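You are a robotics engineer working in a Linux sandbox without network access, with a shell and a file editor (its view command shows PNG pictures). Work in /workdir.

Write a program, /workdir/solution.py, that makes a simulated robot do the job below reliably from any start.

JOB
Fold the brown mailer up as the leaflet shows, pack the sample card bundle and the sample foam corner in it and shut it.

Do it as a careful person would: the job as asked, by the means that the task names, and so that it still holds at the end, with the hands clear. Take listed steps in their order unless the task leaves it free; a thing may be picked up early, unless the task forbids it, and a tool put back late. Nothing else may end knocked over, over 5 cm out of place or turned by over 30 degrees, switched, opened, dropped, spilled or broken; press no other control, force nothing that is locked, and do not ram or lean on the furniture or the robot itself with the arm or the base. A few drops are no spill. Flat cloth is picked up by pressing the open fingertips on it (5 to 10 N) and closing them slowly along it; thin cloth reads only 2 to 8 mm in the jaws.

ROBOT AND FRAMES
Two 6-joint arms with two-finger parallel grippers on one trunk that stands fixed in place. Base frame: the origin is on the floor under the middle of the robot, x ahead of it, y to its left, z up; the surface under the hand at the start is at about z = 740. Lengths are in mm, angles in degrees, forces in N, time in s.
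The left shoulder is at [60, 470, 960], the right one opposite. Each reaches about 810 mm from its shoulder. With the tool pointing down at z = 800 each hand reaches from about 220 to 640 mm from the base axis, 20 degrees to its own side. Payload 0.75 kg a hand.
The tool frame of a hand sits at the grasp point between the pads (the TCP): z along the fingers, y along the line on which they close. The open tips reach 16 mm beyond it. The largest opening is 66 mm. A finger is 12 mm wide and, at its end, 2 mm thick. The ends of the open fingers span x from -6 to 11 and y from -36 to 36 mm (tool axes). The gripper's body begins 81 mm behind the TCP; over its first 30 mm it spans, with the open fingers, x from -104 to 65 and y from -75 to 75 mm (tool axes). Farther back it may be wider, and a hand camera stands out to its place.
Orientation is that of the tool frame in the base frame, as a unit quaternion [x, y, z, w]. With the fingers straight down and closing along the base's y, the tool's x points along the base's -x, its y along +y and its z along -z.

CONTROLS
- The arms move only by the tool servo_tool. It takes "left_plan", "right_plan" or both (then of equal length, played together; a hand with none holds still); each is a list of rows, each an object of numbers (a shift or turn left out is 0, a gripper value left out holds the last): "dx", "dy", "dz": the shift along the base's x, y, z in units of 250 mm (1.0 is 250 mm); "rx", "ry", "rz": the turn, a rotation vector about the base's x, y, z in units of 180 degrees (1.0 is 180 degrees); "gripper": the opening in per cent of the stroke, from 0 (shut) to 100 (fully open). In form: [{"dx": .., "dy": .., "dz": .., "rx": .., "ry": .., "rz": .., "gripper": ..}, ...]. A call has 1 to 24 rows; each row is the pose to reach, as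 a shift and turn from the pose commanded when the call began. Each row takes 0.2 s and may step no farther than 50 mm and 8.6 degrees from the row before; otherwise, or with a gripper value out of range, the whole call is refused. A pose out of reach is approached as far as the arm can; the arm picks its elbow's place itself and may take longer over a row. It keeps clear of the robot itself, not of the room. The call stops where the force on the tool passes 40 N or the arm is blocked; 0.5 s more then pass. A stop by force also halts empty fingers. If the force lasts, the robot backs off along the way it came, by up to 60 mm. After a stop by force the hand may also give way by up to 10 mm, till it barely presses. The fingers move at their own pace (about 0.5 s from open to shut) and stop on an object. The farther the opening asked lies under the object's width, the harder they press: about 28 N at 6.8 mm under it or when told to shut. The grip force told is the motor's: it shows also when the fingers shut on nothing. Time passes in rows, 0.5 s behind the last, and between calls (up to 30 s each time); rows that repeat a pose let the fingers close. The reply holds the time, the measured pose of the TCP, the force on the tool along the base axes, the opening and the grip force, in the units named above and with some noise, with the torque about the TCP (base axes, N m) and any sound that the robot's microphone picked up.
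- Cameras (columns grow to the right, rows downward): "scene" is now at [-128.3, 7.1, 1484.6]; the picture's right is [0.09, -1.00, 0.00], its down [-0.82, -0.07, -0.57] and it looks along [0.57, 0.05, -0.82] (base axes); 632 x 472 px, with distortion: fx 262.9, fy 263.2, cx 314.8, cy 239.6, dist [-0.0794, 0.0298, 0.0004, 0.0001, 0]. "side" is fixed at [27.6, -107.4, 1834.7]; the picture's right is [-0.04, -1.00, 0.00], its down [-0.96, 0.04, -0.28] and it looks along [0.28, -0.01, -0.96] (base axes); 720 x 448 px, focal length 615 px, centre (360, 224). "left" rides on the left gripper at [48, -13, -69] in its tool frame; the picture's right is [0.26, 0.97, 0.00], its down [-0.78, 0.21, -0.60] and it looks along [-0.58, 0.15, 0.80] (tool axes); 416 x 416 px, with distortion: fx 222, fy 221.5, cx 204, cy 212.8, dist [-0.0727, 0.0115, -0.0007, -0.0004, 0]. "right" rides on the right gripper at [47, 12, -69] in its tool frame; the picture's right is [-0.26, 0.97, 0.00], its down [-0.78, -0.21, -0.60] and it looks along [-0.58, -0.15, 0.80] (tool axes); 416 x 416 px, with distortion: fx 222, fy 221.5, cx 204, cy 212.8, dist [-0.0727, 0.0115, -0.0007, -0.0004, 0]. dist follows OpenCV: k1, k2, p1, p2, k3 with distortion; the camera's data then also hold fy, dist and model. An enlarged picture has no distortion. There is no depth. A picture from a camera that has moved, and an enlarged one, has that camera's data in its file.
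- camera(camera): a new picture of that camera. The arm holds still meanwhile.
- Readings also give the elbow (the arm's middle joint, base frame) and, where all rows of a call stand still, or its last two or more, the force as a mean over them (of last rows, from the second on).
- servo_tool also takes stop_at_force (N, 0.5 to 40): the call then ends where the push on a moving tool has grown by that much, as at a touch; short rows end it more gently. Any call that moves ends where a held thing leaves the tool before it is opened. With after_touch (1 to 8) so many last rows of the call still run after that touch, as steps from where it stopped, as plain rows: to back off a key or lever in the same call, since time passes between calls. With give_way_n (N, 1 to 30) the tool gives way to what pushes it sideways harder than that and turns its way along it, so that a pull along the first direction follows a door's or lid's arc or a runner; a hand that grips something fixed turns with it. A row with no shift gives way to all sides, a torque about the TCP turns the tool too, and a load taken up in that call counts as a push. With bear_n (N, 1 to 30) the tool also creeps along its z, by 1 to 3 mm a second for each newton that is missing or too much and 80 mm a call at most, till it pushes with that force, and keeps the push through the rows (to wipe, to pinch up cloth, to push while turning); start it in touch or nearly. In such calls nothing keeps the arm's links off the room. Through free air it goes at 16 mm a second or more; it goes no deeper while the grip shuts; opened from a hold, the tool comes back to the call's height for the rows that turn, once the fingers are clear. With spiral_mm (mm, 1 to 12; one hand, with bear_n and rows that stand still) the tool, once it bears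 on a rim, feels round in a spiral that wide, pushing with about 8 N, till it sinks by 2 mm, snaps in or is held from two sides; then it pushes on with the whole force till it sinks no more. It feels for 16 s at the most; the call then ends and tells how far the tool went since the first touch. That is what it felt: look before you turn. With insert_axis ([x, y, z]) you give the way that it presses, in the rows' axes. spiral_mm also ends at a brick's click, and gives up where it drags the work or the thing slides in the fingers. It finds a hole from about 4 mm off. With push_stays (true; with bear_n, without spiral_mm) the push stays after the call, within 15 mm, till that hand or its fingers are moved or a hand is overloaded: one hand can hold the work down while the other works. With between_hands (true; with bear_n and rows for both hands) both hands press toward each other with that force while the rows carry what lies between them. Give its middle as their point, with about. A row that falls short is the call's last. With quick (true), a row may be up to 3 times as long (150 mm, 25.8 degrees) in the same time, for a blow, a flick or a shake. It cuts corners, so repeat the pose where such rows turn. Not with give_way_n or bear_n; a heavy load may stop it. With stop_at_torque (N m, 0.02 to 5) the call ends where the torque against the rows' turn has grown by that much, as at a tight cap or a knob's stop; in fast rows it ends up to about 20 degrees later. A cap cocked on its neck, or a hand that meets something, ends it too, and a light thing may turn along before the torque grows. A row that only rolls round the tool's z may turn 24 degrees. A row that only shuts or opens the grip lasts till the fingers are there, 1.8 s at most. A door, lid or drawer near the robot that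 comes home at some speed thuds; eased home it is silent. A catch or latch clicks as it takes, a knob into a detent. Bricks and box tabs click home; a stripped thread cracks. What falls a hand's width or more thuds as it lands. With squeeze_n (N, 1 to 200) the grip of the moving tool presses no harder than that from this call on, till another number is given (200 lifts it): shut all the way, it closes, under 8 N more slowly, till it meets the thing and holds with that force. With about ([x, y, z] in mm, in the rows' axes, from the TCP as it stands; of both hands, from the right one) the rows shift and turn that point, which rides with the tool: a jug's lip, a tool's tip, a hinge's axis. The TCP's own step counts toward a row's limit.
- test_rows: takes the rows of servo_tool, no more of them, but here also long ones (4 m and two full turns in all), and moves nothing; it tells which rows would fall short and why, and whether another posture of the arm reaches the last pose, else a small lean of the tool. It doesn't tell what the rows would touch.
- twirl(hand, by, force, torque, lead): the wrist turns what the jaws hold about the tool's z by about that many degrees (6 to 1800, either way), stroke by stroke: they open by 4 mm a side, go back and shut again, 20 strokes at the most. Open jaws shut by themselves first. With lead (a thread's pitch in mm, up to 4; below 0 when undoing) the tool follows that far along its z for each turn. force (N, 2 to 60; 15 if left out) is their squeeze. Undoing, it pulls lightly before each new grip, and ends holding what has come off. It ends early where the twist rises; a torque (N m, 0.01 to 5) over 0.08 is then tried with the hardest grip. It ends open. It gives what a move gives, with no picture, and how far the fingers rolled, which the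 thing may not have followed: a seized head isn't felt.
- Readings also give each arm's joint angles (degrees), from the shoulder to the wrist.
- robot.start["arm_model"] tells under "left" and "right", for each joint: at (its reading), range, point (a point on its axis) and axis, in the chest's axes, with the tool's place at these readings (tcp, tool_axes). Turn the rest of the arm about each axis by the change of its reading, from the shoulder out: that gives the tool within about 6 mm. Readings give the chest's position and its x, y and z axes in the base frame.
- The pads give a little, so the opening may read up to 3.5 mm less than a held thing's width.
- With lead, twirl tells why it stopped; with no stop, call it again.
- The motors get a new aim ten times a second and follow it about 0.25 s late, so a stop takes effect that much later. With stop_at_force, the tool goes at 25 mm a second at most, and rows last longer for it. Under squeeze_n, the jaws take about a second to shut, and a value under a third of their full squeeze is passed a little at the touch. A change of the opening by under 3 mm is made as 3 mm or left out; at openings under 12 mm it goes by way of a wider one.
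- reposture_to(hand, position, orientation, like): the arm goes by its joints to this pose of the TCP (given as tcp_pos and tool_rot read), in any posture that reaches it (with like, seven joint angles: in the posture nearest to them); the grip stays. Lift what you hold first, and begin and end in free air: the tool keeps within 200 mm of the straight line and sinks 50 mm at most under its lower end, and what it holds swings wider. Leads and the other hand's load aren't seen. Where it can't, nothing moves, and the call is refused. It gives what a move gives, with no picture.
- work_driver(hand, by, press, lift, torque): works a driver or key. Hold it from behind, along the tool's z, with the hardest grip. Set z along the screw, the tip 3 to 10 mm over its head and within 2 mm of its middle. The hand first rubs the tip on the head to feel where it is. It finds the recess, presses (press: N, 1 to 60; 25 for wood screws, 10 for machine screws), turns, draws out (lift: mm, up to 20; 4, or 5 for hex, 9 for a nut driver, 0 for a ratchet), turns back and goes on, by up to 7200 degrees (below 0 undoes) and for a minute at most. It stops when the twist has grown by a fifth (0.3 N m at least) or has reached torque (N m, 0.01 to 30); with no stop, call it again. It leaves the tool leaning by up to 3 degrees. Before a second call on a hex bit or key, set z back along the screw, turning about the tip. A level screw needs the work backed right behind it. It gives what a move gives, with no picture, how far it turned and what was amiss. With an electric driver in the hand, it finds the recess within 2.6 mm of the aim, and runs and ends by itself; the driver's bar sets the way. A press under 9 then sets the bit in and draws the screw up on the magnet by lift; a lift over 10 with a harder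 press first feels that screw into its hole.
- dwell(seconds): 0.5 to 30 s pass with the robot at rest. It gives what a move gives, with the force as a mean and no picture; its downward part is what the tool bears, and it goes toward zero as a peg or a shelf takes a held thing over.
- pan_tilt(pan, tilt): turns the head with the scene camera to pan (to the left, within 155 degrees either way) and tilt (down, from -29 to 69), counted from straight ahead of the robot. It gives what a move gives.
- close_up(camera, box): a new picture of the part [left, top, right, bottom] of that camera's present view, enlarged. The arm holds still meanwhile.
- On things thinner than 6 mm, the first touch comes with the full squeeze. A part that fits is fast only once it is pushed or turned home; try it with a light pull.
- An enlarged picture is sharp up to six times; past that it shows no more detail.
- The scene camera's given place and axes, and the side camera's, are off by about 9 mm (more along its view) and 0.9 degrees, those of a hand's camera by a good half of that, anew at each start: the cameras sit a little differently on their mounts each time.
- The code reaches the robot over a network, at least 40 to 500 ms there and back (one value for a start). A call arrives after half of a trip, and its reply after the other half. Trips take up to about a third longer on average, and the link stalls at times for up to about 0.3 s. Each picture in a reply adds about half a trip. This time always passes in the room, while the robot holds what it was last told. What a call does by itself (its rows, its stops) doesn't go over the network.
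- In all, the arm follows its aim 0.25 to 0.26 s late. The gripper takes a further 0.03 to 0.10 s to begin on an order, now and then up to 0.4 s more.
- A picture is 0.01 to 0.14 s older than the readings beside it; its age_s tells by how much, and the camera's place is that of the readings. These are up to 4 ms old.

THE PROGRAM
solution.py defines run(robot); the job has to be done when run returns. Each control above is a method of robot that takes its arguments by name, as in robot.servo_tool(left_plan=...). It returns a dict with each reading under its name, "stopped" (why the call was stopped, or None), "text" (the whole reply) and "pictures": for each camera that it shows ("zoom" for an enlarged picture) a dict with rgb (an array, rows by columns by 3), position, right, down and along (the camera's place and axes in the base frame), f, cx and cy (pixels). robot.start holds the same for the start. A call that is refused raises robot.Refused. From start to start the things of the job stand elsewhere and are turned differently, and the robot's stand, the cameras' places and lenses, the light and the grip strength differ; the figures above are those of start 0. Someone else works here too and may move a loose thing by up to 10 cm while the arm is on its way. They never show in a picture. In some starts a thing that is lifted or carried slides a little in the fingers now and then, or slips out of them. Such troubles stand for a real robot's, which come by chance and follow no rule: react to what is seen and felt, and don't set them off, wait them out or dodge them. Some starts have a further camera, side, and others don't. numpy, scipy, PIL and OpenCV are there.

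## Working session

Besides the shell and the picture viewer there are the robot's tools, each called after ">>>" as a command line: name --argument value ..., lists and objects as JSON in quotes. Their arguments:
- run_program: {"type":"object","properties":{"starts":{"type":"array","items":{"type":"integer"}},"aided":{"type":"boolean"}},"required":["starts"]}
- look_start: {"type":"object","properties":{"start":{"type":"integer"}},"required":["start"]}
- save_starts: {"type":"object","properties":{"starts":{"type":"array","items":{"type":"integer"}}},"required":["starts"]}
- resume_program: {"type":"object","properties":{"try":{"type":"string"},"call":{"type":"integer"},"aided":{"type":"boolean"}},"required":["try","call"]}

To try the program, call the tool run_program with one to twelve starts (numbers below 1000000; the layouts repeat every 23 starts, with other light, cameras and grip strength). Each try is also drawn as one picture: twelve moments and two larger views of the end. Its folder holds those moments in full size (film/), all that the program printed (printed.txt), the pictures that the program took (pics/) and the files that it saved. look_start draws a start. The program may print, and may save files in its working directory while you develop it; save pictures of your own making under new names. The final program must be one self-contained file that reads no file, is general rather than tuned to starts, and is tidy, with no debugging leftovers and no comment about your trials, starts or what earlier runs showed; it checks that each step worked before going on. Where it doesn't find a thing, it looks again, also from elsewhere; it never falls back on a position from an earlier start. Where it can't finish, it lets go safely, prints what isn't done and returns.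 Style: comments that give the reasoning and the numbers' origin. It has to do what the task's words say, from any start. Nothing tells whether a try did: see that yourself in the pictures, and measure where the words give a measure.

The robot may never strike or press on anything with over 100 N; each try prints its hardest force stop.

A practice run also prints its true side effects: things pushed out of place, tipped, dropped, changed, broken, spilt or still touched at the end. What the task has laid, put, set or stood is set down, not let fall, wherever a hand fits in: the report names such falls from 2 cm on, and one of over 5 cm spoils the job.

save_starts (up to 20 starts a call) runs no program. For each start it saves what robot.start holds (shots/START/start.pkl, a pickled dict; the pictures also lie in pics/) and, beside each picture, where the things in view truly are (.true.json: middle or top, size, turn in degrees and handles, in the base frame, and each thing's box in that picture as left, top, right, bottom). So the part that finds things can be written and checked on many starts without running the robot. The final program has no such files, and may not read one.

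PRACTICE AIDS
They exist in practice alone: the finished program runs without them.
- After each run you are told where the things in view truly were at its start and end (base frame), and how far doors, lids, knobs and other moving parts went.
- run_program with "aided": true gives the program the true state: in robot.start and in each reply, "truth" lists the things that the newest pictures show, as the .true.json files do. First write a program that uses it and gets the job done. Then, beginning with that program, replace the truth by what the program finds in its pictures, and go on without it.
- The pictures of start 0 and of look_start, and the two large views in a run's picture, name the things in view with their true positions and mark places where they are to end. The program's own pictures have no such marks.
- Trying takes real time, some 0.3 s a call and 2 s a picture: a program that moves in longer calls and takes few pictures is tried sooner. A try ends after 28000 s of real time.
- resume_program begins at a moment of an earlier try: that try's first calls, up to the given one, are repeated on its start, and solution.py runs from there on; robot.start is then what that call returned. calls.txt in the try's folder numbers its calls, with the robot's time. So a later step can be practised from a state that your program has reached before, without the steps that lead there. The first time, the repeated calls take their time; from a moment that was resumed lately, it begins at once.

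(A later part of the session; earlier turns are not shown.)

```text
truly, parts that move: brown mailer right front ear turns from 90 (shut) to 0 (open) degrees: -0 at the start, -75 to 168.2 on the way, 89.5 at the end; brown mailer front wall turns from 90 (shut) to 0 (open) degrees: 0 at the start, 0 to 160.8 on the way, 89.6 at the end; brown mailer right outer wall turns from 90 (shut) to 0 (open) degrees: -0 at the start, -0.5 to 90.5 on the way, 89.6 at the end; brown mailer right wall top turns from 90 (shut) to 0 (open) degrees: 0 at the start, -3 to 95 on the way, 92.8 at the end; brown mailer right inner wall turns from 90 (shut) to 0 (open) degrees: 0 at the start, 0 to 129.7 on the way, 86.6 at the end; brown mailer left front ear turns from 90 (shut) to 0 (open) degrees: -0 at the start, -75 to 166.6 on the way, 89.5 at the end; brown mailer right back ear turns from 90 (shut) to 0 (open) degrees: 0 at the start, -5 to 156.3 on the way, 89.5 at the end; brown mailer back wall turns from 90 (shut) to 0 (open) degrees: -0 at the start, -0.1 to 124.4 on the way, 91.1 at the end
FAILED the wings and the flap do not stay folded

start 4: the program ran to its end; ended at 1633 s after 980 calls; force stops 3, the hardest at 42 N; side effects: none; picture: runs/114_start4/film.png
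truly, at the start (base frame, mm): brown mailer middle [354.0, 116.0, 741.0], turned -79.0 degrees; sample card bundle middle [606.0, 333.0, 748.0], turned -4.0 degrees; brown mailer inside top [358.0, 117.0, 743.0], turned -79.0 degrees; sample foam corner middle [311.0, -274.0, 748.0], turned -94.0 degrees; brown mailer right front ear middle [290.0, -13.0, 741.0], turned to -0.0 degrees (shut 90.0, open 0.0); brown mailer right wall top middle [384.0, -41.0, 741.0], turned to 0.0 degrees (shut 90.0, open 0.0); brown mailer right outer wall middle [377.0, -7.0, 741.0], turned to -0.0 degrees (shut 90.0, open 0.0); brown mailer right inner wall middle [390.0, -75.0, 741.0], turned to 0.0 degrees (shut 90.0, open 0.0); brown mailer front wall middle [268.0, 100.0, 741.0], turned to 0.0 degrees (shut 90.0, open 0.0); brown mailer right back ear middle [460.0, 19.0, 741.0], turned to 0.0 degrees (shut 90.0, open 0.0); brown mailer left back ear middle [418.0, 245.0, 741.0], turned to 0.0 degrees (shut 90.0, open 0.0); brown mailer left outer wall middle [331.0, 239.0, 741.0], turned to -0.0 degrees (shut 90.0, open 0.0); brown mailer left wall top middle [324.0, 273.0, 741.0], turned to 0.0 degrees (shut 90.0, open 0.0); brown mailer left inner wall middle [318.0, 307.0, 741.0], turned to 0.0 degrees (shut 90.0, open 0.0); brown mailer left lid wing middle [506.0, 252.0, 741.0], turned to 0.0 degrees (shut 90.0, open 0.0); brown mailer back wall middle [441.0, 132.0, 741.0], turned to -0.0 degrees (shut 90.0, open 0.0)
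truly, at the end (base frame, mm): brown mailer middle [321.0, 7.0, 742.0], turned -80.0 degrees; sample card bundle middle [317.0, 43.0, 751.0], turned -83.0 degrees; brown mailer inside top [325.0, 7.0, 743.0], turned -80.0 degrees; sample foam corner middle [321.0, -29.0, 752.0], turned -78.0 degrees; brown mailer left lid wing middle [338.0, 115.0, 857.0], turned to 22.8 degrees (shut 90.0, open 0.0); brown mailer left wall top middle [305.0, 96.0, 804.0], turned to 92.8 degrees (shut 90.0, open 0.0); brown mailer left outer wall middle [305.0, 99.0, 773.0], turned to 89.6 degrees (shut 90.0, open 0.0); brown mailer right lid wing middle [356.0, -69.0, 854.0], turned to 94.1 degrees (shut 90.0, open 0.0); brown mailer left back ear middle [336.0, 101.0, 771.0], turned to 89.5 degrees (shut 90.0, open 0.0); brown mailer right wall top middle [337.0, -82.0, 804.0], turned to 95.0 degrees (shut 90.0, open 0.0); brown mailer left inner wall middle [306.0, 92.0, 773.0], turned to 86.5 degrees (shut 90.0, open 0.0); brown mailer left front ear middle [274.0, 90.0, 772.0], turned to 89.5 degrees (shut 90.0, open 0.0); brown mailer right front ear middle [306.0, -87.0, 772.0], turned to 89.5 degrees (shut 90.0, open 0.0); brown mailer right outer wall middle [337.0, -85.0, 773.0], turned to 89.6 degrees (shut 90.0, open 0.0); brown mailer right inner wall middle [336.0, -79.0, 773.0], turned to 84.9 degrees (shut 90.0, open 0.0); brown mailer right back ear middle [367.0, -77.0, 771.0], turned to 89.5 degrees (shut 90.0, open 0.0)
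truly, parts that move: brown mailer right front ear turns from 90 (shut) to 0 (open) degrees: -0 at the start, -75.8 to 168.7 on the way, 89.5 at the end; brown mailer right wall top turns from 90 (shut) to 0 (open) degrees: 0 at the start, -0.9 to 95.1 on the way, 95 at the end; brown mailer right outer wall turns from 90 (shut) to 0 (open) degrees: -0 at the start, -1.4 to 90.5 on the way, 89.6 at the end; brown mailer right inner wall turns from 90 (shut) to 0 (open) degrees: 0 at the start, -0.1 to 130.5 on the way, 84.9 at the end; brown mailer front wall turns from 90 (shut) to 0 (open) degrees: 0 at the start, 0 to 160.9 on the way, 89.6 at the end; brown mailer right back ear turns from 90 (shut) to 0 (open) degrees: 0 at the start, -4 to 159.2 on the way, 89.5 at the end; brown mailer left back ear turns from 90 (shut) to 0 (open) degrees: 0 at the start, -1.3 to 156.5 on the way, 89.5 at the end; brown mailer left outer wall turns from 90 (shut) to 0 (open) degrees: -0 at the start, -0 to 90.5 on the way, 89.6 at the end
FAILED the wings and the flap do not stay folded

start 6: the program ran to its end; ended at 1525 s after 850 calls; force stops 1, the hardest at 43 N; side effects: none; picture: runs/114_start6/film.png
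truly, at the start (base frame, mm): brown mailer middle [331.0, 21.0, 741.0], turned -57.0 degrees; sample card bundle middle [296.0, 357.0, 748.0], turned -144.0 degrees; brown mailer inside top [334.0, 24.0, 743.0], turned -57.0 degrees; sample foam corner middle [429.0, -278.0, 748.0], turned -140.0 degrees; brown mailer left back ear middle [340.0, 165.0, 741.0], turned to 0.0 degrees (shut 90.0, open 0.0); brown mailer left lid wing middle [420.0, 205.0, 741.0], turned to 0.0 degrees (shut 90.0, open 0.0); brown mailer right front ear middle [321.0, -122.0, 741.0], turned to -0.0 degrees (shut 90.0, open 0.0); brown mailer right outer wall middle [399.0, -83.0, 741.0], turned to -0.0 degrees (shut 90.0, open 0.0); brown mailer right wall top middle [418.0, -113.0, 741.0], turned to 0.0 degrees (shut 90.0, open 0.0); brown mailer right inner wall middle [437.0, -141.0, 741.0], turned to 0.0 degrees (shut 90.0, open 0.0); brown mailer left outer wall middle [262.0, 126.0, 741.0], turned to -0.0 degrees (shut 90.0, open 0.0); brown mailer left wall top middle [243.0, 155.0, 741.0], turned to 0.0 degrees (shut 90.0, open 0.0); brown mailer front wall middle [257.0, -27.0, 741.0], turned to 0.0 degrees (shut 90.0, open 0.0); brown mailer left inner wall middle [225.0, 184.0, 741.0], turned to 0.0 degrees (shut 90.0, open 0.0); brown mailer back wall middle [405.0, 70.0, 741.0], turned to -0.0 degrees (shut 90.0, open 0.0); brown mailer lid middle [477.0, 117.0, 741.0], turned to -0.0 degrees (shut 90.0, open 0.0)
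truly, at the end (base frame, mm): brown mailer middle [349.0, 3.0, 741.0], turned -92.0 degrees; sample card bundle middle [353.0, 41.0, 751.0], turned 86.0 degrees; brown mailer inside top [353.0, 3.0, 743.0], turned -92.0 degrees; sample foam corner middle [337.0, -32.0, 751.0], turned -92.0 degrees; brown mailer right wall top middle [345.0, -87.0, 804.0], turned to 94.0 degrees (shut 90.0, open 0.0); brown mailer left wall top middle [353.0, 93.0, 804.0], turned to 93.9 degrees (shut 90.0, open 0.0); brown mailer left front ear middle [321.0, 94.0, 772.0], turned to 89.5 degrees (shut 90.0, open 0.0); brown mailer right outer wall middle [345.0, -91.0, 773.0], turned to 89.6 degrees (shut 90.0, open 0.0); brown mailer left outer wall middle [353.0, 96.0, 773.0], turned to 89.6 degrees (shut 90.0, open 0.0); brown mailer right front ear middle [313.0, -86.0, 772.0], turned to 89.5 degrees (shut 90.0, open 0.0); brown mailer right inner wall middle [345.0, -83.0, 773.0], turned to 85.3 degrees (shut 90.0, open 0.0); brown mailer left inner wall middle [352.0, 89.0, 773.0], turned to 85.5 degrees (shut 90.0, open 0.0); brown mailer right back ear middle [376.0, -88.0, 771.0], turned to 89.5 degrees (shut 90.0, open 0.0); brown mailer right lid wing middle [346.0, -77.0, 779.0], turned to 94.8 degrees (shut 90.0, open 0.0); brown mailer left back ear middle [383.0, 92.0, 771.0], turned to 89.5 degrees (shut 90.0, open 0.0); brown mailer left lid wing middle [353.0, 80.0, 780.0], turned to 103.3 degrees (shut 90.0, open 0.0)
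truly, parts that move: brown mailer left back ear turns from 90 (shut) to 0 (open) degrees: 0 at the start, -2.5 to 155.5 on the way, 89.5 at the end; brown mailer left lid wing turns from 90 (shut) to 0 (open) degrees: 0 at the start, 0 to 172 on the way, 103.3 at the end; brown mailer right front ear turns from 90 (shut) to 0 (open) degrees: -0 at the start, -73.3 to 167.7 on the way, 89.5 at the end; brown mailer right outer wall turns from 90 (shut) to 0 (open) degrees: -0 at the start, -0.1 to 90.5 on the way, 89.6 at the end; brown mailer right wall top turns from 90 (shut) to 0 (open) degrees: 0 at the start, -0.8 to 95 on the way, 94 at the end; brown mailer right inner wall turns from 90 (shut) to 0 (open) degrees: 0 at the start, 0 to 130.1 on the way, 85.3 at the end; brown mailer left outer wall turns from 90 (shut) to 0 (open) degrees: -0 at the start, -0 to 90.5 on the way, 89.6 at the end; brown mailer left wall top turns from 90 (shut) to 0 (open) degrees: 0 at the start, -5.3 to 95 on the way, 93.9 at the end
DONE

start 7: the program ran to its end; ended at 1468 s after 799 calls; force stops 1, the hardest at 40 N; side effects: none; picture: runs/114_start7/film.png
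truly, at the start (base frame, mm): brown mailer middle [323.0, 23.0, 741.0], turned -92.0 degrees; sample card bundle middle [466.0, 232.0, 748.0], turned 36.0 degrees; brown mailer inside top [327.0, 23.0, 743.0], turned -92.0 degrees; sample foam corner middle [463.0, -242.0, 748.0], turned -61.0 degrees; brown mailer right wall top middle [316.0, -137.0, 741.0], turned to 0.0 degrees (shut 90.0, open 0.0); brown mailer right inner wall middle [315.0, -171.0, 741.0], turned to 0.0 degrees (shut 90.0, open 0.0); brown mailer right outer wall middle [318.0, -102.0, 741.0], turned to -0.0 degrees (shut 90.0, open 0.0); brown mailer right back ear middle [405.0, -95.0, 741.0], turned to 0.0 degrees (shut 90.0, open 0.0); brown mailer right front ear middle [232.0, -88.0, 741.0], turned to -0.0 degrees (shut 90.0, open 0.0); brown mailer left outer wall middle [327.0, 148.0, 741.0], turned to -0.0 degrees (shut 90.0, open 0.0); brown mailer left wall top middle [329.0, 183.0, 741.0], turned to 0.0 degrees (shut 90.0, open 0.0); brown mailer left inner wall middle [330.0, 217.0, 741.0], turned to 0.0 degrees (shut 90.0, open 0.0); brown mailer left front ear middle [240.0, 141.0, 741.0], turned to -0.0 degrees (shut 90.0, open 0.0); brown mailer left back ear middle [414.0, 135.0, 741.0], turned to 0.0 degrees (shut 90.0, open 0.0); brown mailer right lid wing middle [493.0, -89.0, 741.0], turned to 0.0 degrees (shut 90.0, open 0.0); brown mailer back wall middle [411.0, 20.0, 741.0], turned to -0.0 degrees (shut 90.0, open 0.0)
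truly, at the end (base frame, mm): brown mailer middle [354.0, 4.0, 741.0], turned -91.0 degrees; sample card bundle middle [355.0, 42.0, 751.0], turned -92.0 degrees; brown mailer inside top [358.0, 4.0, 743.0], turned -91.0 degrees; sample foam corner middle [344.0, -32.0, 751.0], turned -92.0 degrees; brown mailer left wall top middle [356.0, 95.0, 804.0], turned to 93.4 degrees (shut 90.0, open 0.0); brown mailer right wall top middle [352.0, -86.0, 804.0], turned to 93.9 degrees (shut 90.0, open 0.0); brown mailer left front ear middle [324.0, 95.0, 772.0], turned to 89.5 degrees (shut 90.0, open 0.0); brown mailer left outer wall middle [356.0, 98.0, 773.0], turned to 89.6 degrees (shut 90.0, open 0.0); brown mailer right outer wall middle [352.0, -89.0, 773.0], turned to 89.6 degrees (shut 90.0, open 0.0); brown mailer left inner wall middle [356.0, 91.0, 773.0], turned to 86.0 degrees (shut 90.0, open 0.0); brown mailer right front ear middle [320.0, -85.0, 772.0], turned to 89.5 degrees (shut 90.0, open 0.0); brown mailer left back ear middle [387.0, 94.0, 771.0], turned to 89.5 degrees (shut 90.0, open 0.0); brown mailer right inner wall middle [352.0, -82.0, 773.0], turned to 85.4 degrees (shut 90.0, open 0.0); brown mailer left lid wing middle [357.0, 81.0, 780.0], turned to 103.3 degrees (shut 90.0, open 0.0); brown mailer right back ear middle [383.0, -86.0, 771.0], turned to 89.5 degrees (shut 90.0, open 0.0); brown mailer right lid wing middle [353.0, -75.0, 779.0], turned to 95.5 degrees (shut 90.0, open 0.0)
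truly, parts that move: brown mailer right wall top turns from 90 (shut) to 0 (open) degrees: 0 at the start, -0.8 to 95 on the way, 93.9 at the end; brown mailer right inner wall turns from 90 (shut) to 0 (open) degrees: 0 at the start, 0 to 130.6 on the way, 85.4 at the end; brown mailer right outer wall turns from 90 (shut) to 0 (open) degrees: -0 at the start, -0 to 90.6 on the way, 89.6 at the end; brown mailer right back ear turns from 90 (shut) to 0 (open) degrees: 0 at the start, -2.1 to 157.8 on the way, 89.5 at the end; brown mailer right front ear turns from 90 (shut) to 0 (open) degrees: -0 at the start, -76 to 168 on the way, 89.5 at the end; brown mailer left outer wall turns from 90 (shut) to 0 (open) degrees: -0 at the start, -0 to 90.5 on the way, 89.6 at the end; brown mailer left wall top turns from 90 (shut) to 0 (open) degrees: 0 at the start, -6 to 95 on the way, 93.4 at the end; brown mailer left inner wall turns from 90 (shut) to 0 (open) degrees: 0 at the start, 0 to 133.5 on the way, 86 at the end
DONE

start 8: the program ran to its end; ended at 1855 s after 955 calls; force stops 0; side effects: none; picture: runs/114_start8/film.png
truly, at the start (base frame, mm): brown mailer middle [319.0, -35.0, 741.0], turned -72.0 degrees; sample card bundle middle [301.0, 400.0, 748.0], turned -92.0 degrees; brown mailer inside top [323.0, -34.0, 743.0], turned -72.0 degrees; sample foam corner middle [372.0, -326.0, 748.0], turned -100.0 degrees; brown mailer right wall top middle [368.0, -188.0, 741.0], turned to 0.0 degrees (shut 90.0, open 0.0); brown mailer right inner wall middle [378.0, -220.0, 741.0], turned to 0.0 degrees (shut 90.0, open 0.0); brown mailer right outer wall middle [357.0, -155.0, 741.0], turned to -0.0 degrees (shut 90.0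, open 0.0); brown mailer right front ear middle [272.0, -171.0, 741.0], turned to -0.0 degrees (shut 90.0, open 0.0); brown mailer right back ear middle [437.0, -119.0, 741.0], turned to 0.0 degrees (shut 90.0, open 0.0); brown mailer front wall middle [236.0, -62.0, 741.0], turned to 0.0 degrees (shut 90.0, open 0.0); brown mailer right lid wing middle [518.0, -83.0, 741.0], turned to 0.0 degrees (shut 90.0, open 0.0); brown mailer left outer wall middle [281.0, 84.0, 741.0], turned to -0.0 degrees (shut 90.0, open 0.0); brown mailer left wall top middle [271.0, 117.0, 741.0], turned to 0.0 degrees (shut 90.0, open 0.0); brown mailer back wall middle [403.0, -9.0, 741.0], turned to -0.0 degrees (shut 90.0, open 0.0); brown mailer left inner wall middle [260.0, 150.0, 741.0], turned to 0.0 degrees (shut 90.0, open 0.0); brown mailer left front ear middle [202.0, 48.0, 741.0], turned to -0.0 degrees (shut 90.0, open 0.0)
truly, at the end (base frame, mm): brown mailer middle [320.0, 12.0, 742.0], turned -102.0 degrees; sample card bundle middle [333.0, 50.0, 751.0], turned 73.0 degrees; brown mailer inside top [324.0, 11.0, 743.0], turned -102.0 degrees; sample foam corner middle [310.0, -20.0, 752.0], turned -102.0 degrees; brown mailer right lid wing middle [336.0, -98.0, 858.0], turned to 21.9 degrees (shut 90.0, open 0.0); brown mailer left lid wing middle [383.0, 105.0, 858.0], turned to 15.3 degrees (shut 90.0, open 0.0); brown mailer left wall top middle [339.0, 100.0, 804.0], turned to 95.0 degrees (shut 90.0, open 0.0); brown mailer left front ear middle [308.0, 106.0, 772.0], turned to 89.5 degrees (shut 90.0, open 0.0); brown mailer left outer wall middle [340.0, 103.0, 773.0], turned to 89.6 degrees (shut 90.0, open 0.0); brown mailer right wall top middle [300.0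, -77.0, 804.0], turned to 93.0 degrees (shut 90.0, open 0.0); brown mailer left inner wall middle [338.0, 96.0, 773.0], turned to 85.2 degrees (shut 90.0, open 0.0); brown mailer right back ear middle [331.0, -83.0, 771.0], turned to 89.5 degrees (shut 90.0, open 0.0); brown mailer right outer wall middle [300.0, -80.0, 773.0], turned to 89.6 degrees (shut 90.0, open 0.0); brown mailer left back ear middle [369.0, 93.0, 771.0], turned to 89.5 degrees (shut 90.0, open 0.0); brown mailer right inner wall middle [301.0, -73.0, 773.0], turned to 86.4 degrees (shut 90.0, open 0.0); brown mailer right front ear middle [270.0, -70.0, 772.0], turned to 89.5 degrees (shut 90.0, open 0.0)
truly, parts that move: brown mailer right wall top turns from 90 (shut) to 0 (open) degrees: 0 at the start, -0.8 to 95 on the way, 93 at the end; brown mailer right inner wall turns from 90 (shut) to 0 (open) degrees: 0 at the start, 0 to 130 on the way, 86.4 at the end; brown mailer right outer wall turns from 90 (shut) to 0 (open) degrees: -0 at the start, -0.6 to 90.5 on the way, 89.6 at the end; brown mailer right front ear turns from 90 (shut) to 0 (open) degrees: -0 at the start, -77.4 to 168.7 on the way, 89.5 at the end; brown mailer right back ear turns from 90 (shut) to 0 (open) degrees: 0 at the start, -3.6 to 157.3 on the way, 89.5 at the end; brown mailer front wall turns from 90 (shut) to 0 (open) degrees: 0 at the start, 0 to 161.2 on the way, 89.6 at the end; brown mailer right lid wing turns from 90 (shut) to 0 (open) degrees: 0 at the start, -2.2 to 44.2 on the way, 21.9 at the end; brown mailer left outer wall turns from 90 (shut) to 0 (open) degrees: -0 at the start, -0.4 to 90.5 on the way, 89.6 at the end
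FAILED the wings and the flap do not stay folded

start 10: the program ran to its end; ended at 1156 s after 651 calls; force stops 0; side effects: sample cards was dropped, not set down; sample card bundle was let fall 6 cm into its place; picture: runs/114_start10/film.png
truly, at the start (base frame, mm): brown mailer middle [312.0, -55.0, 741.0], turned -58.0 degrees; sample card bundle middle [401.0, 231.0, 748.0], turned -147.0 degrees; brown mailer inside top [316.0, -53.0, 743.0], turned -58.0 degrees; sample foam corner middle [317.0, -408.0, 748.0], turned -80.0 degrees; brown mailer left back ear middle [326.0, 88.0, 741.0], turned to 0.0 degrees (shut 90.0, open 0.0); brown mailer back wall middle [388.0, -9.0, 741.0], turned to -0.0 degrees (shut 90.0, open 0.0); brown mailer left lid wing middle [406.0, 126.0, 741.0], turned to 0.0 degrees (shut 90.0, open 0.0); brown mailer left outer wall middle [247.0, 51.0, 741.0], turned to -0.0 degrees (shut 90.0, open 0.0); brown mailer left wall top middle [229.0, 81.0, 741.0], turned to 0.0 degrees (shut 90.0, open 0.0); brown mailer lid middle [461.0, 36.0, 741.0], turned to -0.0 degrees (shut 90.0, open 0.0); brown mailer left inner wall middle [211.0, 110.0, 741.0], turned to 0.0 degrees (shut 90.0, open 0.0); brown mailer right front ear middle [299.0, -198.0, 741.0], turned to -0.0 degrees (shut 90.0, open 0.0); brown mailer right outer wall middle [378.0, -161.0, 741.0], turned to -0.0 degrees (shut 90.0, open 0.0); brown mailer right wall top middle [396.0, -191.0, 741.0], turned to 0.0 degrees (shut 90.0, open 0.0); brown mailer left front ear middle [178.0, -3.0, 741.0], turned to -0.0 degrees (shut 90.0, open 0.0); brown mailer front wall middle [238.0, -101.0, 741.0], turned to 0.0 degrees (shut 90.0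, open 0.0)
truly, at the end (base frame, mm): brown mailer middle [348.0, -85.0, 741.0], turned -88.0 degrees; sample card bundle middle [344.0, 37.0, 748.0], turned -88.0 degrees; brown mailer inside top [352.0, -85.0, 743.0], turned -88.0 degrees; sample foam corner middle [317.0, -408.0, 748.0], turned -80.0 degrees; brown mailer right lid wing middle [412.0, -188.0, 860.0], turned to -1.4 degrees (shut 90.0, open 0.0); brown mailer right wall top middle [351.0, -175.0, 804.0], turned to 93.7 degrees (shut 90.0, open 0.0); brown mailer right front ear middle [319.0, -176.0, 772.0], turned to 89.5 degrees (shut 90.0, open 0.0); brown mailer right outer wall middle [351.0, -178.0, 773.0], turned to 89.6 degrees (shut 90.0, open 0.0); brown mailer right inner wall middle [351.0, -171.0, 773.0], turned to 85.6 degrees (shut 90.0, open 0.0); mailer leaflet middle [605.0, -372.0, 873.0], turned -91.0 degrees; brown mailer tuck flap middle [413.0, -83.0, 942.0], turned to 0.1 degrees (shut 90.0, open 0.0); brown mailer lid middle [408.0, -83.0, 859.0], turned to -2.9 degrees (shut 90.0, open 0.0); brown mailer front wall middle [291.0, -86.0, 773.0], turned to 89.5 degrees (shut 90.0, open 0.0); brown mailer back wall middle [405.0, -83.0, 773.0], turned to 89.4 degrees (shut 90.0, open 0.0); brown mailer left lid wing middle [399.0, 21.0, 860.0], turned to 15.9 degrees (shut 90.0, open 0.0); brown mailer left wall top middle [345.0, 5.0, 804.0], turned to 93.6 degrees (shut 90.0, open 0.0)
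truly, parts that move: brown mailer left back ear turns from 90 (shut) to 0 (open) degrees: 0 at the start, -1.2 to 155.3 on the way, 89.5 at the end; brown mailer back wall turns from 90 (shut) to 0 (open) degrees: -0 at the start, -0.1 to 128.6 on the way, 89.4 at the end; brown mailer left lid wing turns from 90 (shut) to 0 (open) degrees: 0 at the start, 0 to 46.9 on the way, 15.9 at the end; brown mailer left outer wall turns from 90 (shut) to 0 (open) degrees: -0 at the start, -0 to 90.5 on the way, 89.6 at the end; brown mailer left wall top turns from 90 (shut) to 0 (open) degrees: 0 at the start, -5.6 to 95 on the way, 93.6 at the end; brown mailer lid turns from 90 (shut) to 0 (open) degrees: -0 at the start, -19 to 49.5 on the way, -2.9 at the end; brown mailer left inner wall turns from 90 (shut) to 0 (open) degrees: 0 at the start, 0 to 134.4 on the way, 85.7 at the end; brown mailer right front ear turns from 90 (shut) to 0 (open) degrees: -0 at the start, -59.9 to 168.3 on the way, 89.5 at the end
FAILED the card bundle is not in the box

start 11: the program ran to its end; ended at 1281 s after 778 calls; force stops 0; side effects: none; picture: runs/114_start11/film.png
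truly, at the start (base frame, mm): brown mailer middle [231.0, -14.0, 741.0], turned -101.0 degrees; sample card bundle middle [314.0, 298.0, 748.0], turned 176.0 degrees; brown mailer inside top [235.0, -14.0, 743.0], turned -101.0 degrees; sample foam corner middle [380.0, -276.0, 748.0], turned 168.0 degrees; brown mailer left back ear middle [338.0, 82.0, 741.0], turned to 0.0 degrees (shut 90.0, open 0.0); brown mailer left wall top middle [262.0, 143.0, 741.0], turned to 0.0 degrees (shut 90.0, open 0.0); brown mailer left outer wall middle [255.0, 109.0, 741.0], turned to -0.0 degrees (shut 90.0, open 0.0); brown mailer left inner wall middle [269.0, 177.0, 741.0], turned to 0.0 degrees (shut 90.0, open 0.0); brown mailer right back ear middle [294.0, -143.0, 741.0], turned to 0.0 degrees (shut 90.0, open 0.0); brown mailer left lid wing middle [423.0, 56.0, 741.0], turned to 0.0 degrees (shut 90.0, open 0.0); brown mailer right lid wing middle [382.0, -151.0, 741.0], turned to 0.0 degrees (shut 90.0, open 0.0); brown mailer back wall middle [318.0, -31.0, 741.0], turned to -0.0 degrees (shut 90.0, open 0.0); brown mailer lid middle [402.0, -47.0, 741.0], turned to -0.0 degrees (shut 90.0, open 0.0); brown mailer left front ear middle [168.0, 116.0, 741.0], turned to -0.0 degrees (shut 90.0, open 0.0); brown mailer right outer wall middle [207.0, -136.0, 741.0], turned to -0.0 degrees (shut 90.0, open 0.0); brown mailer right wall top middle [200.0, -170.0, 741.0], turned to 0.0 degrees (shut 90.0, open 0.0)
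truly, at the end (base frame, mm): brown mailer middle [335.0, 19.0, 741.0], turned -90.0 degrees; sample card bundle middle [334.0, 56.0, 751.0], turned -90.0 degrees; brown mailer inside top [339.0, 19.0, 743.0], turned -90.0 degrees; sample foam corner middle [325.0, -18.0, 751.0], turned -90.0 degrees; mailer leaflet middle [595.0, -373.0, 873.0], turned -96.0 degrees; brown mailer left wall top middle [335.0, 109.0, 804.0], turned to 93.7 degrees (shut 90.0, open 0.0); brown mailer left outer wall middle [335.0, 113.0, 773.0], turned to 89.6 degrees (shut 90.0, open 0.0); brown mailer left front ear middle [303.0, 109.0, 772.0], turned to 89.5 degrees (shut 90.0, open 0.0); brown mailer left inner wall middle [335.0, 106.0, 773.0], turned to 85.7 degrees (shut 90.0, open 0.0); brown mailer left back ear middle [366.0, 109.0, 771.0], turned to 89.5 degrees (shut 90.0, open 0.0); brown mailer left lid wing middle [336.0, 96.0, 780.0], turned to 103.3 degrees (shut 90.0, open 0.0); brown mailer right wall top middle [335.0, -71.0, 804.0], turned to 93.4 degrees (shut 90.0, open 0.0); brown mailer right outer wall middle [335.0, -74.0, 773.0], turned to 89.6 degrees (shut 90.0, open 0.0); brown mailer right inner wall middle [335.0, -67.0, 773.0], turned to 86.0 degrees (shut 90.0, open 0.0); brown mailer right back ear middle [366.0, -71.0, 771.0], turned to 89.5 degrees (shut 90.0, open 0.0); brown mailer right lid wing middle [336.0, -61.0, 779.0], turned to 94.0 degrees (shut 90.0, open 0.0)
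truly, parts that move: brown mailer left back ear turns from 90 (shut) to 0 (open) degrees: 0 at the start, -2.3 to 157.3 on the way, 89.5 at the end; brown mailer left wall top turns from 90 (shut) to 0 (open) degrees: 0 at the start, -4.7 to 95 on the way, 93.7 at the end; brown mailer left outer wall turns from 90 (shut) to 0 (open) degrees: -0 at the start, -0 to 90.5 on the way, 89.6 at the end; brown mailer left inner wall turns from 90 (shut) to 0 (open) degrees: 0 at the start, 0 to 137.5 on the way, 85.7 at the end; brown mailer right back ear turns from 90 (shut) to 0 (open) degrees: 0 at the start, -2 to 155.6 on the way, 89.5 at the end; brown mailer left lid wing turns from 90 (shut) to 0 (open) degrees: 0 at the start, 0 to 172 on the way, 103.3 at the end; brown mailer right lid wing turns from 90 (shut) to 0 (open) degrees: 0 at the start, -1.5 to 172 on the way, 94 at the end; brown mailer back wall turns from 90 (shut) to 0 (open) degrees: -0 at the start, -0 to 127.3 on the way, 91.2 at the end
DONE

start 13: the program ran to its end; ended at 1297 s after 799 calls; force stops 0; side effects: none; picture: runs/114_start13/film.png
truly, at the start (base frame, mm): brown mailer middle [253.0, -77.0, 741.0], turned -82.0 degrees; sample card bundle middle [281.0, 252.0, 748.0], turned 71.0 degrees; brown mailer inside top [257.0, -77.0, 743.0], turned -82.0 degrees; sample foam corner middle [360.0, -388.0, 748.0], turned -158.0 degrees; brown mailer left back ear middle [324.0, 49.0, 741.0], turned to 0.0 degrees (shut 90.0, open 0.0); brown mailer right back ear middle [355.0, -179.0, 741.0], turned to 0.0 degrees (shut 90.0, open 0.0); brown mailer left lid wing middle [412.0, 51.0, 741.0], turned to 0.0 degrees (shut 90.0, open 0.0); brown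 mailer right wall top middle [275.0, -235.0, 741.0], turned to 0.0 degrees (shut 90.0, open 0.0); brown mailer right outer wall middle [270.0, -201.0, 741.0], turned to -0.0 degrees (shut 90.0, open 0.0); brown mailer right inner wall middle [279.0, -269.0, 741.0], turned to 0.0 degrees (shut 90.0, open 0.0); brown mailer right lid wing middle [441.0, -158.0, 741.0], turned to 0.0 degrees (shut 90.0, open 0.0); brown mailer left wall top middle [232.0, 81.0, 741.0], turned to 0.0 degrees (shut 90.0, open 0.0); brown mailer left outer wall middle [236.0, 47.0, 741.0], turned to -0.0 degrees (shut 90.0, open 0.0); brown mailer left inner wall middle [227.0, 115.0, 741.0], turned to 0.0 degrees (shut 90.0, open 0.0); brown mailer back wall middle [341.0, -65.0, 741.0], turned to -0.0 degrees (shut 90.0, open 0.0); brown mailer lid middle [426.0, -54.0, 741.0], turned to -0.0 degrees (shut 90.0, open 0.0)
truly, at the end (base frame, mm): brown mailer middle [352.0, 4.0, 741.0], turned -91.0 degrees; sample card bundle middle [353.0, 43.0, 751.0], turned -93.0 degrees; brown mailer inside top [356.0, 4.0, 743.0], turned -91.0 degrees; sample foam corner middle [341.0, -32.0, 751.0], turned -92.0 degrees; mailer leaflet middle [592.0, -402.0, 873.0], turned -89.0 degrees; brown mailer left wall top middle [354.0, 94.0, 804.0], turned to 93.8 degrees (shut 90.0, open 0.0); brown mailer right wall top middle [350.0, -86.0, 804.0], turned to 93.9 degrees (shut 90.0, open 0.0); brown mailer left front ear middle [322.0, 95.0, 772.0], turned to 89.5 degrees (shut 90.0, open 0.0); brown mailer left outer wall middle [354.0, 98.0, 773.0], turned to 89.6 degrees (shut 90.0, open 0.0); brown mailer left inner wall middle [354.0, 91.0, 773.0], turned to 85.6 degrees (shut 90.0, open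 0.0); brown mailer left back ear middle [385.0, 94.0, 771.0], turned to 89.5 degrees (shut 90.0, open 0.0); brown mailer right outer wall middle [350.0, -89.0, 773.0], turned to 89.6 degrees (shut 90.0, open 0.0); brown mailer right front ear middle [319.0, -85.0, 772.0], turned to 89.5 degrees (shut 90.0, open 0.0); brown mailer left lid wing middle [355.0, 81.0, 780.0], turned to 103.2 degrees (shut 90.0, open 0.0); brown mailer right inner wall middle [350.0, -82.0, 773.0], turned to 85.4 degrees (shut 90.0, open 0.0); brown mailer right lid wing middle [352.0, -76.0, 779.0], turned to 93.5 degrees (shut 90.0, open 0.0)
truly, parts that move: brown mailer left back ear turns from 90 (shut) to 0 (open) degrees: 0 at the start, -2.1 to 155.5 on the way, 89.5 at the end; brown mailer right back ear turns from 90 (shut) to 0 (open) degrees: 0 at the start, -2.9 to 156.9 on the way, 89.5 at the end; brown mailer left lid wing turns from 90 (shut) to 0 (open) degrees: 0 at the start, -1.6 to 172 on the way, 103.2 at the end; brown mailer right wall top turns from 90 (shut) to 0 (open) degrees: 0 at the start, -7.6 to 95 on the way, 93.9 at the end; brown mailer right outer wall turns from 90 (shut) to 0 (open) degrees: -0 at the start, -0.7 to 90.5 on the way, 89.6 at the end; brown mailer right inner wall turns from 90 (shut) to 0 (open) degrees: 0 at the start, -0.3 to 130 on the way, 85.4 at the end; brown mailer right lid wing turns from 90 (shut) to 0 (open) degrees: 0 at the start, -1.5 to 172 on the way, 93.5 at the end; brown mailer left wall top turns from 90 (shut) to 0 (open) degrees: 0 at the start, -0.8 to 95 on the way, 93.8 at the end
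DONE

start 17: the program ran to its end; ended at 1504 s after 732 calls; force stops 0; side effects: none; picture: runs/114_start17/film.png
truly, at the start (base frame, mm): brown mailer middle [248.0, 89.0, 741.0], turned -111.0 degrees; sample card bundle middle [371.0, 436.0, 748.0], turned 152.0 degrees; brown mailer inside top [251.0, 88.0, 743.0], turned -111.0 degrees; sample foam corner middle [351.0, -303.0, 748.0], turned -146.0 degrees; brown mailer right lid wing middle [374.0, -71.0, 741.0], turned to 0.0 degrees (shut 90.0, open 0.0); brown mailer right back ear middle [289.0, -49.0, 741.0], turned to 0.0 degrees (shut 90.0, open 0.0); brown mailer lid middle [411.0, 28.0, 741.0], turned to -0.0 degrees (shut 90.0, open 0.0); brown mailer back wall middle [330.0, 58.0, 741.0], turned to -0.0 degrees (shut 90.0, open 0.0); brown mailer tuck flap middle [489.0, -1.0, 741.0], turned to -0.0 degrees (shut 90.0, open 0.0); brown mailer right outer wall middle [204.0, -28.0, 741.0], turned to -0.0 degrees (shut 90.0, open 0.0); brown mailer left inner wall middle [316.0, 271.0, 741.0], turned to 0.0 degrees (shut 90.0, open 0.0); brown mailer right wall top middle [192.0, -61.0, 741.0], turned to 0.0 degrees (shut 90.0, open 0.0); brown mailer left lid wing middle [448.0, 126.0, 741.0], turned to 0.0 degrees (shut 90.0, open 0.0); brown mailer left back ear middle [369.0, 166.0, 741.0], turned to 0.0 degrees (shut 90.0, open 0.0); brown mailer left wall top middle [304.0, 239.0, 741.0], turned to 0.0 degrees (shut 90.0, open 0.0); brown mailer right inner wall middle [180.0, -93.0, 741.0], turned to 0.0 degrees (shut 90.0, open 0.0)
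truly, at the end (base frame, mm): brown mailer middle [340.0, 6.0, 741.0], turned -93.0 degrees; sample card bundle middle [342.0, 45.0, 751.0], turned 82.0 degrees; brown mailer inside top [344.0, 6.0, 743.0], turned -93.0 degrees; sample foam corner middle [331.0, -27.0, 751.0], turned -94.0 degrees; brown mailer left wall top middle [346.0, 96.0, 804.0], turned to 93.8 degrees (shut 90.0, open 0.0); brown mailer right wall top middle [335.0, -84.0, 804.0], turned to 94.1 degrees (shut 90.0, open 0.0); brown mailer left front ear middle [314.0, 98.0, 772.0], turned to 89.5 degrees (shut 90.0, open 0.0); brown mailer left outer wall middle [346.0, 100.0, 773.0], turned to 89.6 degrees (shut 90.0, open 0.0); brown mailer left inner wall middle [345.0, 93.0, 773.0], turned to 85.5 degrees (shut 90.0, open 0.0); brown mailer right outer wall middle [335.0, -87.0, 773.0], turned to 89.6 degrees (shut 90.0, open 0.0); brown mailer left back ear middle [376.0, 95.0, 771.0], turned to 89.5 degrees (shut 90.0, open 0.0); brown mailer left lid wing middle [346.0, 83.0, 780.0], turned to 103.2 degrees (shut 90.0, open 0.0); brown mailer right inner wall middle [336.0, -80.0, 773.0], turned to 85.2 degrees (shut 90.0, open 0.0); brown mailer right back ear middle [366.0, -85.0, 771.0], turned to 89.5 degrees (shut 90.0, open 0.0); mailer leaflet middle [609.0, -227.0, 873.0], turned -95.0 degrees; brown mailer right lid wing middle [337.0, -73.0, 779.0], turned to 97.1 degrees (shut 90.0, open 0.0)
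truly, parts that move: brown mailer right lid wing turns from 90 (shut) to 0 (open) degrees: 0 at the start, -3.8 to 172 on the way, 97.1 at the end; brown mailer right back ear turns from 90 (shut) to 0 (open) degrees: 0 at the start, -4.5 to 160.5 on the way, 89.5 at the end; brown mailer lid turns from 90 (shut) to 0 (open) degrees: -0 at the start, -16.1 to 91.4 on the way, 91.3 at the end; brown mailer back wall turns from 90 (shut) to 0 (open) degrees: -0 at the start, -0.5 to 126 on the way, 91.1 at the end; brown mailer tuck flap turns from 90 (shut) to 0 (open) degrees: -0 at the start, -0 to 115.7 on the way, 88.3 at the end; brown mailer right outer wall turns from 90 (shut) to 0 (open) degrees: -0 at the start, -1.4 to 90.6 on the way, 89.6 at the end; brown mailer left inner wall turns from 90 (shut) to 0 (open) degrees: 0 at the start, 0 to 136 on the way, 85.5 at the end; brown mailer right wall top turns from 90 (shut) to 0 (open) degrees: 0 at the start, -4 to 95.1 on the way, 94.1 at the end
DONE

start 22: the program ran to its end; ended at 1904 s after 1059 calls; force stops 1, the hardest at 41 N; side effects: none; picture: runs/114_start22/film.png
truly, at the start (base frame, mm): brown mailer middle [274.0, -75.0, 741.0], turned -64.0 degrees; sample card bundle middle [377.0, 243.0, 748.0], turned 7.0 degrees; brown mailer inside top [277.0, -73.0, 743.0], turned -64.0 degrees; sample foam corner middle [283.0, -391.0, 748.0], turned -101.0 degrees; brown mailer back wall middle [353.0, -36.0, 741.0], turned to -0.0 degrees (shut 90.0, open 0.0); brown mailer left back ear middle [302.0, 66.0, 741.0], turned to 0.0 degrees (shut 90.0, open 0.0); brown mailer left lid wing middle [385.0, 96.0, 741.0], turned to 0.0 degrees (shut 90.0, open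 0.0); brown mailer lid middle [431.0, 1.0, 741.0], turned to -0.0 degrees (shut 90.0, open 0.0); brown mailer right inner wall middle [358.0, -250.0, 741.0], turned to 0.0 degrees (shut 90.0, open 0.0); mailer leaflet middle [601.0, -377.0, 873.0], turned -88.0 degrees; brown mailer left outer wall middle [219.0, 38.0, 741.0], turned to -0.0 degrees (shut 90.0, open 0.0); brown mailer right wall top middle [343.0, -219.0, 741.0], turned to 0.0 degrees (shut 90.0, open 0.0); brown mailer tuck flap middle [505.0, 37.0, 741.0], turned to -0.0 degrees (shut 90.0, open 0.0); brown mailer left wall top middle [204.0, 69.0, 741.0], turned to 0.0 degrees (shut 90.0, open 0.0); brown mailer right outer wall middle [328.0, -187.0, 741.0], turned to -0.0 degrees (shut 90.0, open 0.0); brown mailer right lid wing middle [477.0, -93.0, 741.0], turned to 0.0 degrees (shut 90.0, open 0.0)
truly, at the end (base frame, mm): brown mailer middle [322.0, 4.0, 742.0], turned -79.0 degrees; sample card bundle middle [316.0, 43.0, 751.0], turned -81.0 degrees; brown mailer inside top [326.0, 5.0, 743.0], turned -79.0 degrees; sample foam corner middle [322.0, -32.0, 752.0], turned -78.0 degrees; brown mailer left lid wing middle [341.0, 113.0, 858.0], turned to 22.8 degrees (shut 90.0, open 0.0); mailer leaflet middle [601.0, -377.0, 873.0], turned -88.0 degrees; brown mailer left wall top middle [305.0, 93.0, 804.0], turned to 92.8 degrees (shut 90.0, open 0.0); brown mailer right lid wing middle [361.0, -70.0, 856.0], turned to 94.7 degrees (shut 90.0, open 0.0); brown mailer left outer wall middle [305.0, 96.0, 773.0], turned to 89.6 degrees (shut 90.0, open 0.0); brown mailer left back ear middle [336.0, 98.0, 771.0], turned to 89.5 degrees (shut 90.0, open 0.0); brown mailer right wall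 top middle [339.0, -85.0, 804.0], turned to 94.9 degrees (shut 90.0, open 0.0); brown mailer left inner wall middle [306.0, 89.0, 773.0], turned to 86.6 degrees (shut 90.0, open 0.0); brown mailer right front ear middle [308.0, -90.0, 772.0], turned to 89.5 degrees (shut 90.0, open 0.0); brown mailer right outer wall middle [339.0, -88.0, 773.0], turned to 89.6 degrees (shut 90.0, open 0.0); brown mailer right inner wall middle [338.0, -81.0, 773.0], turned to 84.8 degrees (shut 90.0, open 0.0); brown mailer right back ear middle [369.0, -79.0, 771.0], turned to 89.5 degrees (shut 90.0, open 0.0)
truly, parts that move: brown mailer back wall turns from 90 (shut) to 0 (open) degrees: -0 at the start, -0.1 to 123.5 on the way, 91.1 at the end; brown mailer left back ear turns from 90 (shut) to 0 (open) degrees: 0 at the start, -1.5 to 156.3 on the way, 89.5 at the end; brown mailer left lid wing turns from 90 (shut) to 0 (open) degrees: 0 at the start, 0 to 47.1 on the way, 22.8 at the end; brown mailer lid turns from 90 (shut) to 0 (open) degrees: -0 at the start, -16.1 to 53.7 on the way, 7.1 at the end; brown mailer right inner wall turns from 90 (shut) to 0 (open) degrees: 0 at the start, 0 to 131.3 on the way, 84.8 at the end; brown mailer left outer wall turns from 90 (shut) to 0 (open) degrees: -0 at the start, -0 to 90.5 on the way, 89.6 at the end; brown mailer right wall top turns from 90 (shut) to 0 (open) degrees: 0 at the start, -18.3 to 95 on the way, 94.9 at the end; brown mailer tuck flap turns from 90 (shut) to 0 (open) degrees: -0 at the start, -0 to 0.1 on the way, 0.1 at the end
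FAILED the wings and the flap do not stay folded
```

```bash
cd /workdir; ls runs | tail -15; wc -l src/*.py; cat dev/n.sh
```

```text
113_start21
113_start5
113_start9
114_start0
114_start1
114_start10
114_start11
114_start13
114_start17
114_start22
114_start3
114_start4
114_start6
114_start7
114_start8
    61 src/a_geom.py
    95 src/b_model.py
   206 src/c_vision.py
   282 src/d_arm.py
   209 src/e_find.py
   174 src/f_cell.py
   129 src/g_hands.py
   499 src/h_fold.py
   224 src/i_pack.py
   283 src/j_job.py
  2162 total
#!/bin/bash
# notes of the last run, or of run $1 (e.g. 109_start3); $2 = width
d=$(ls -d /workdir/runs/${1:-}* | tail -1); [ -d /workdir/runs/$1 -a -n "$1" ] && d=/workdir/runs/$1
sed 's/ (the readings are from after the stop)//; s/; the commanded pose is now the measured one//' $d/notes.txt | cut -c1-${2:-175}
```

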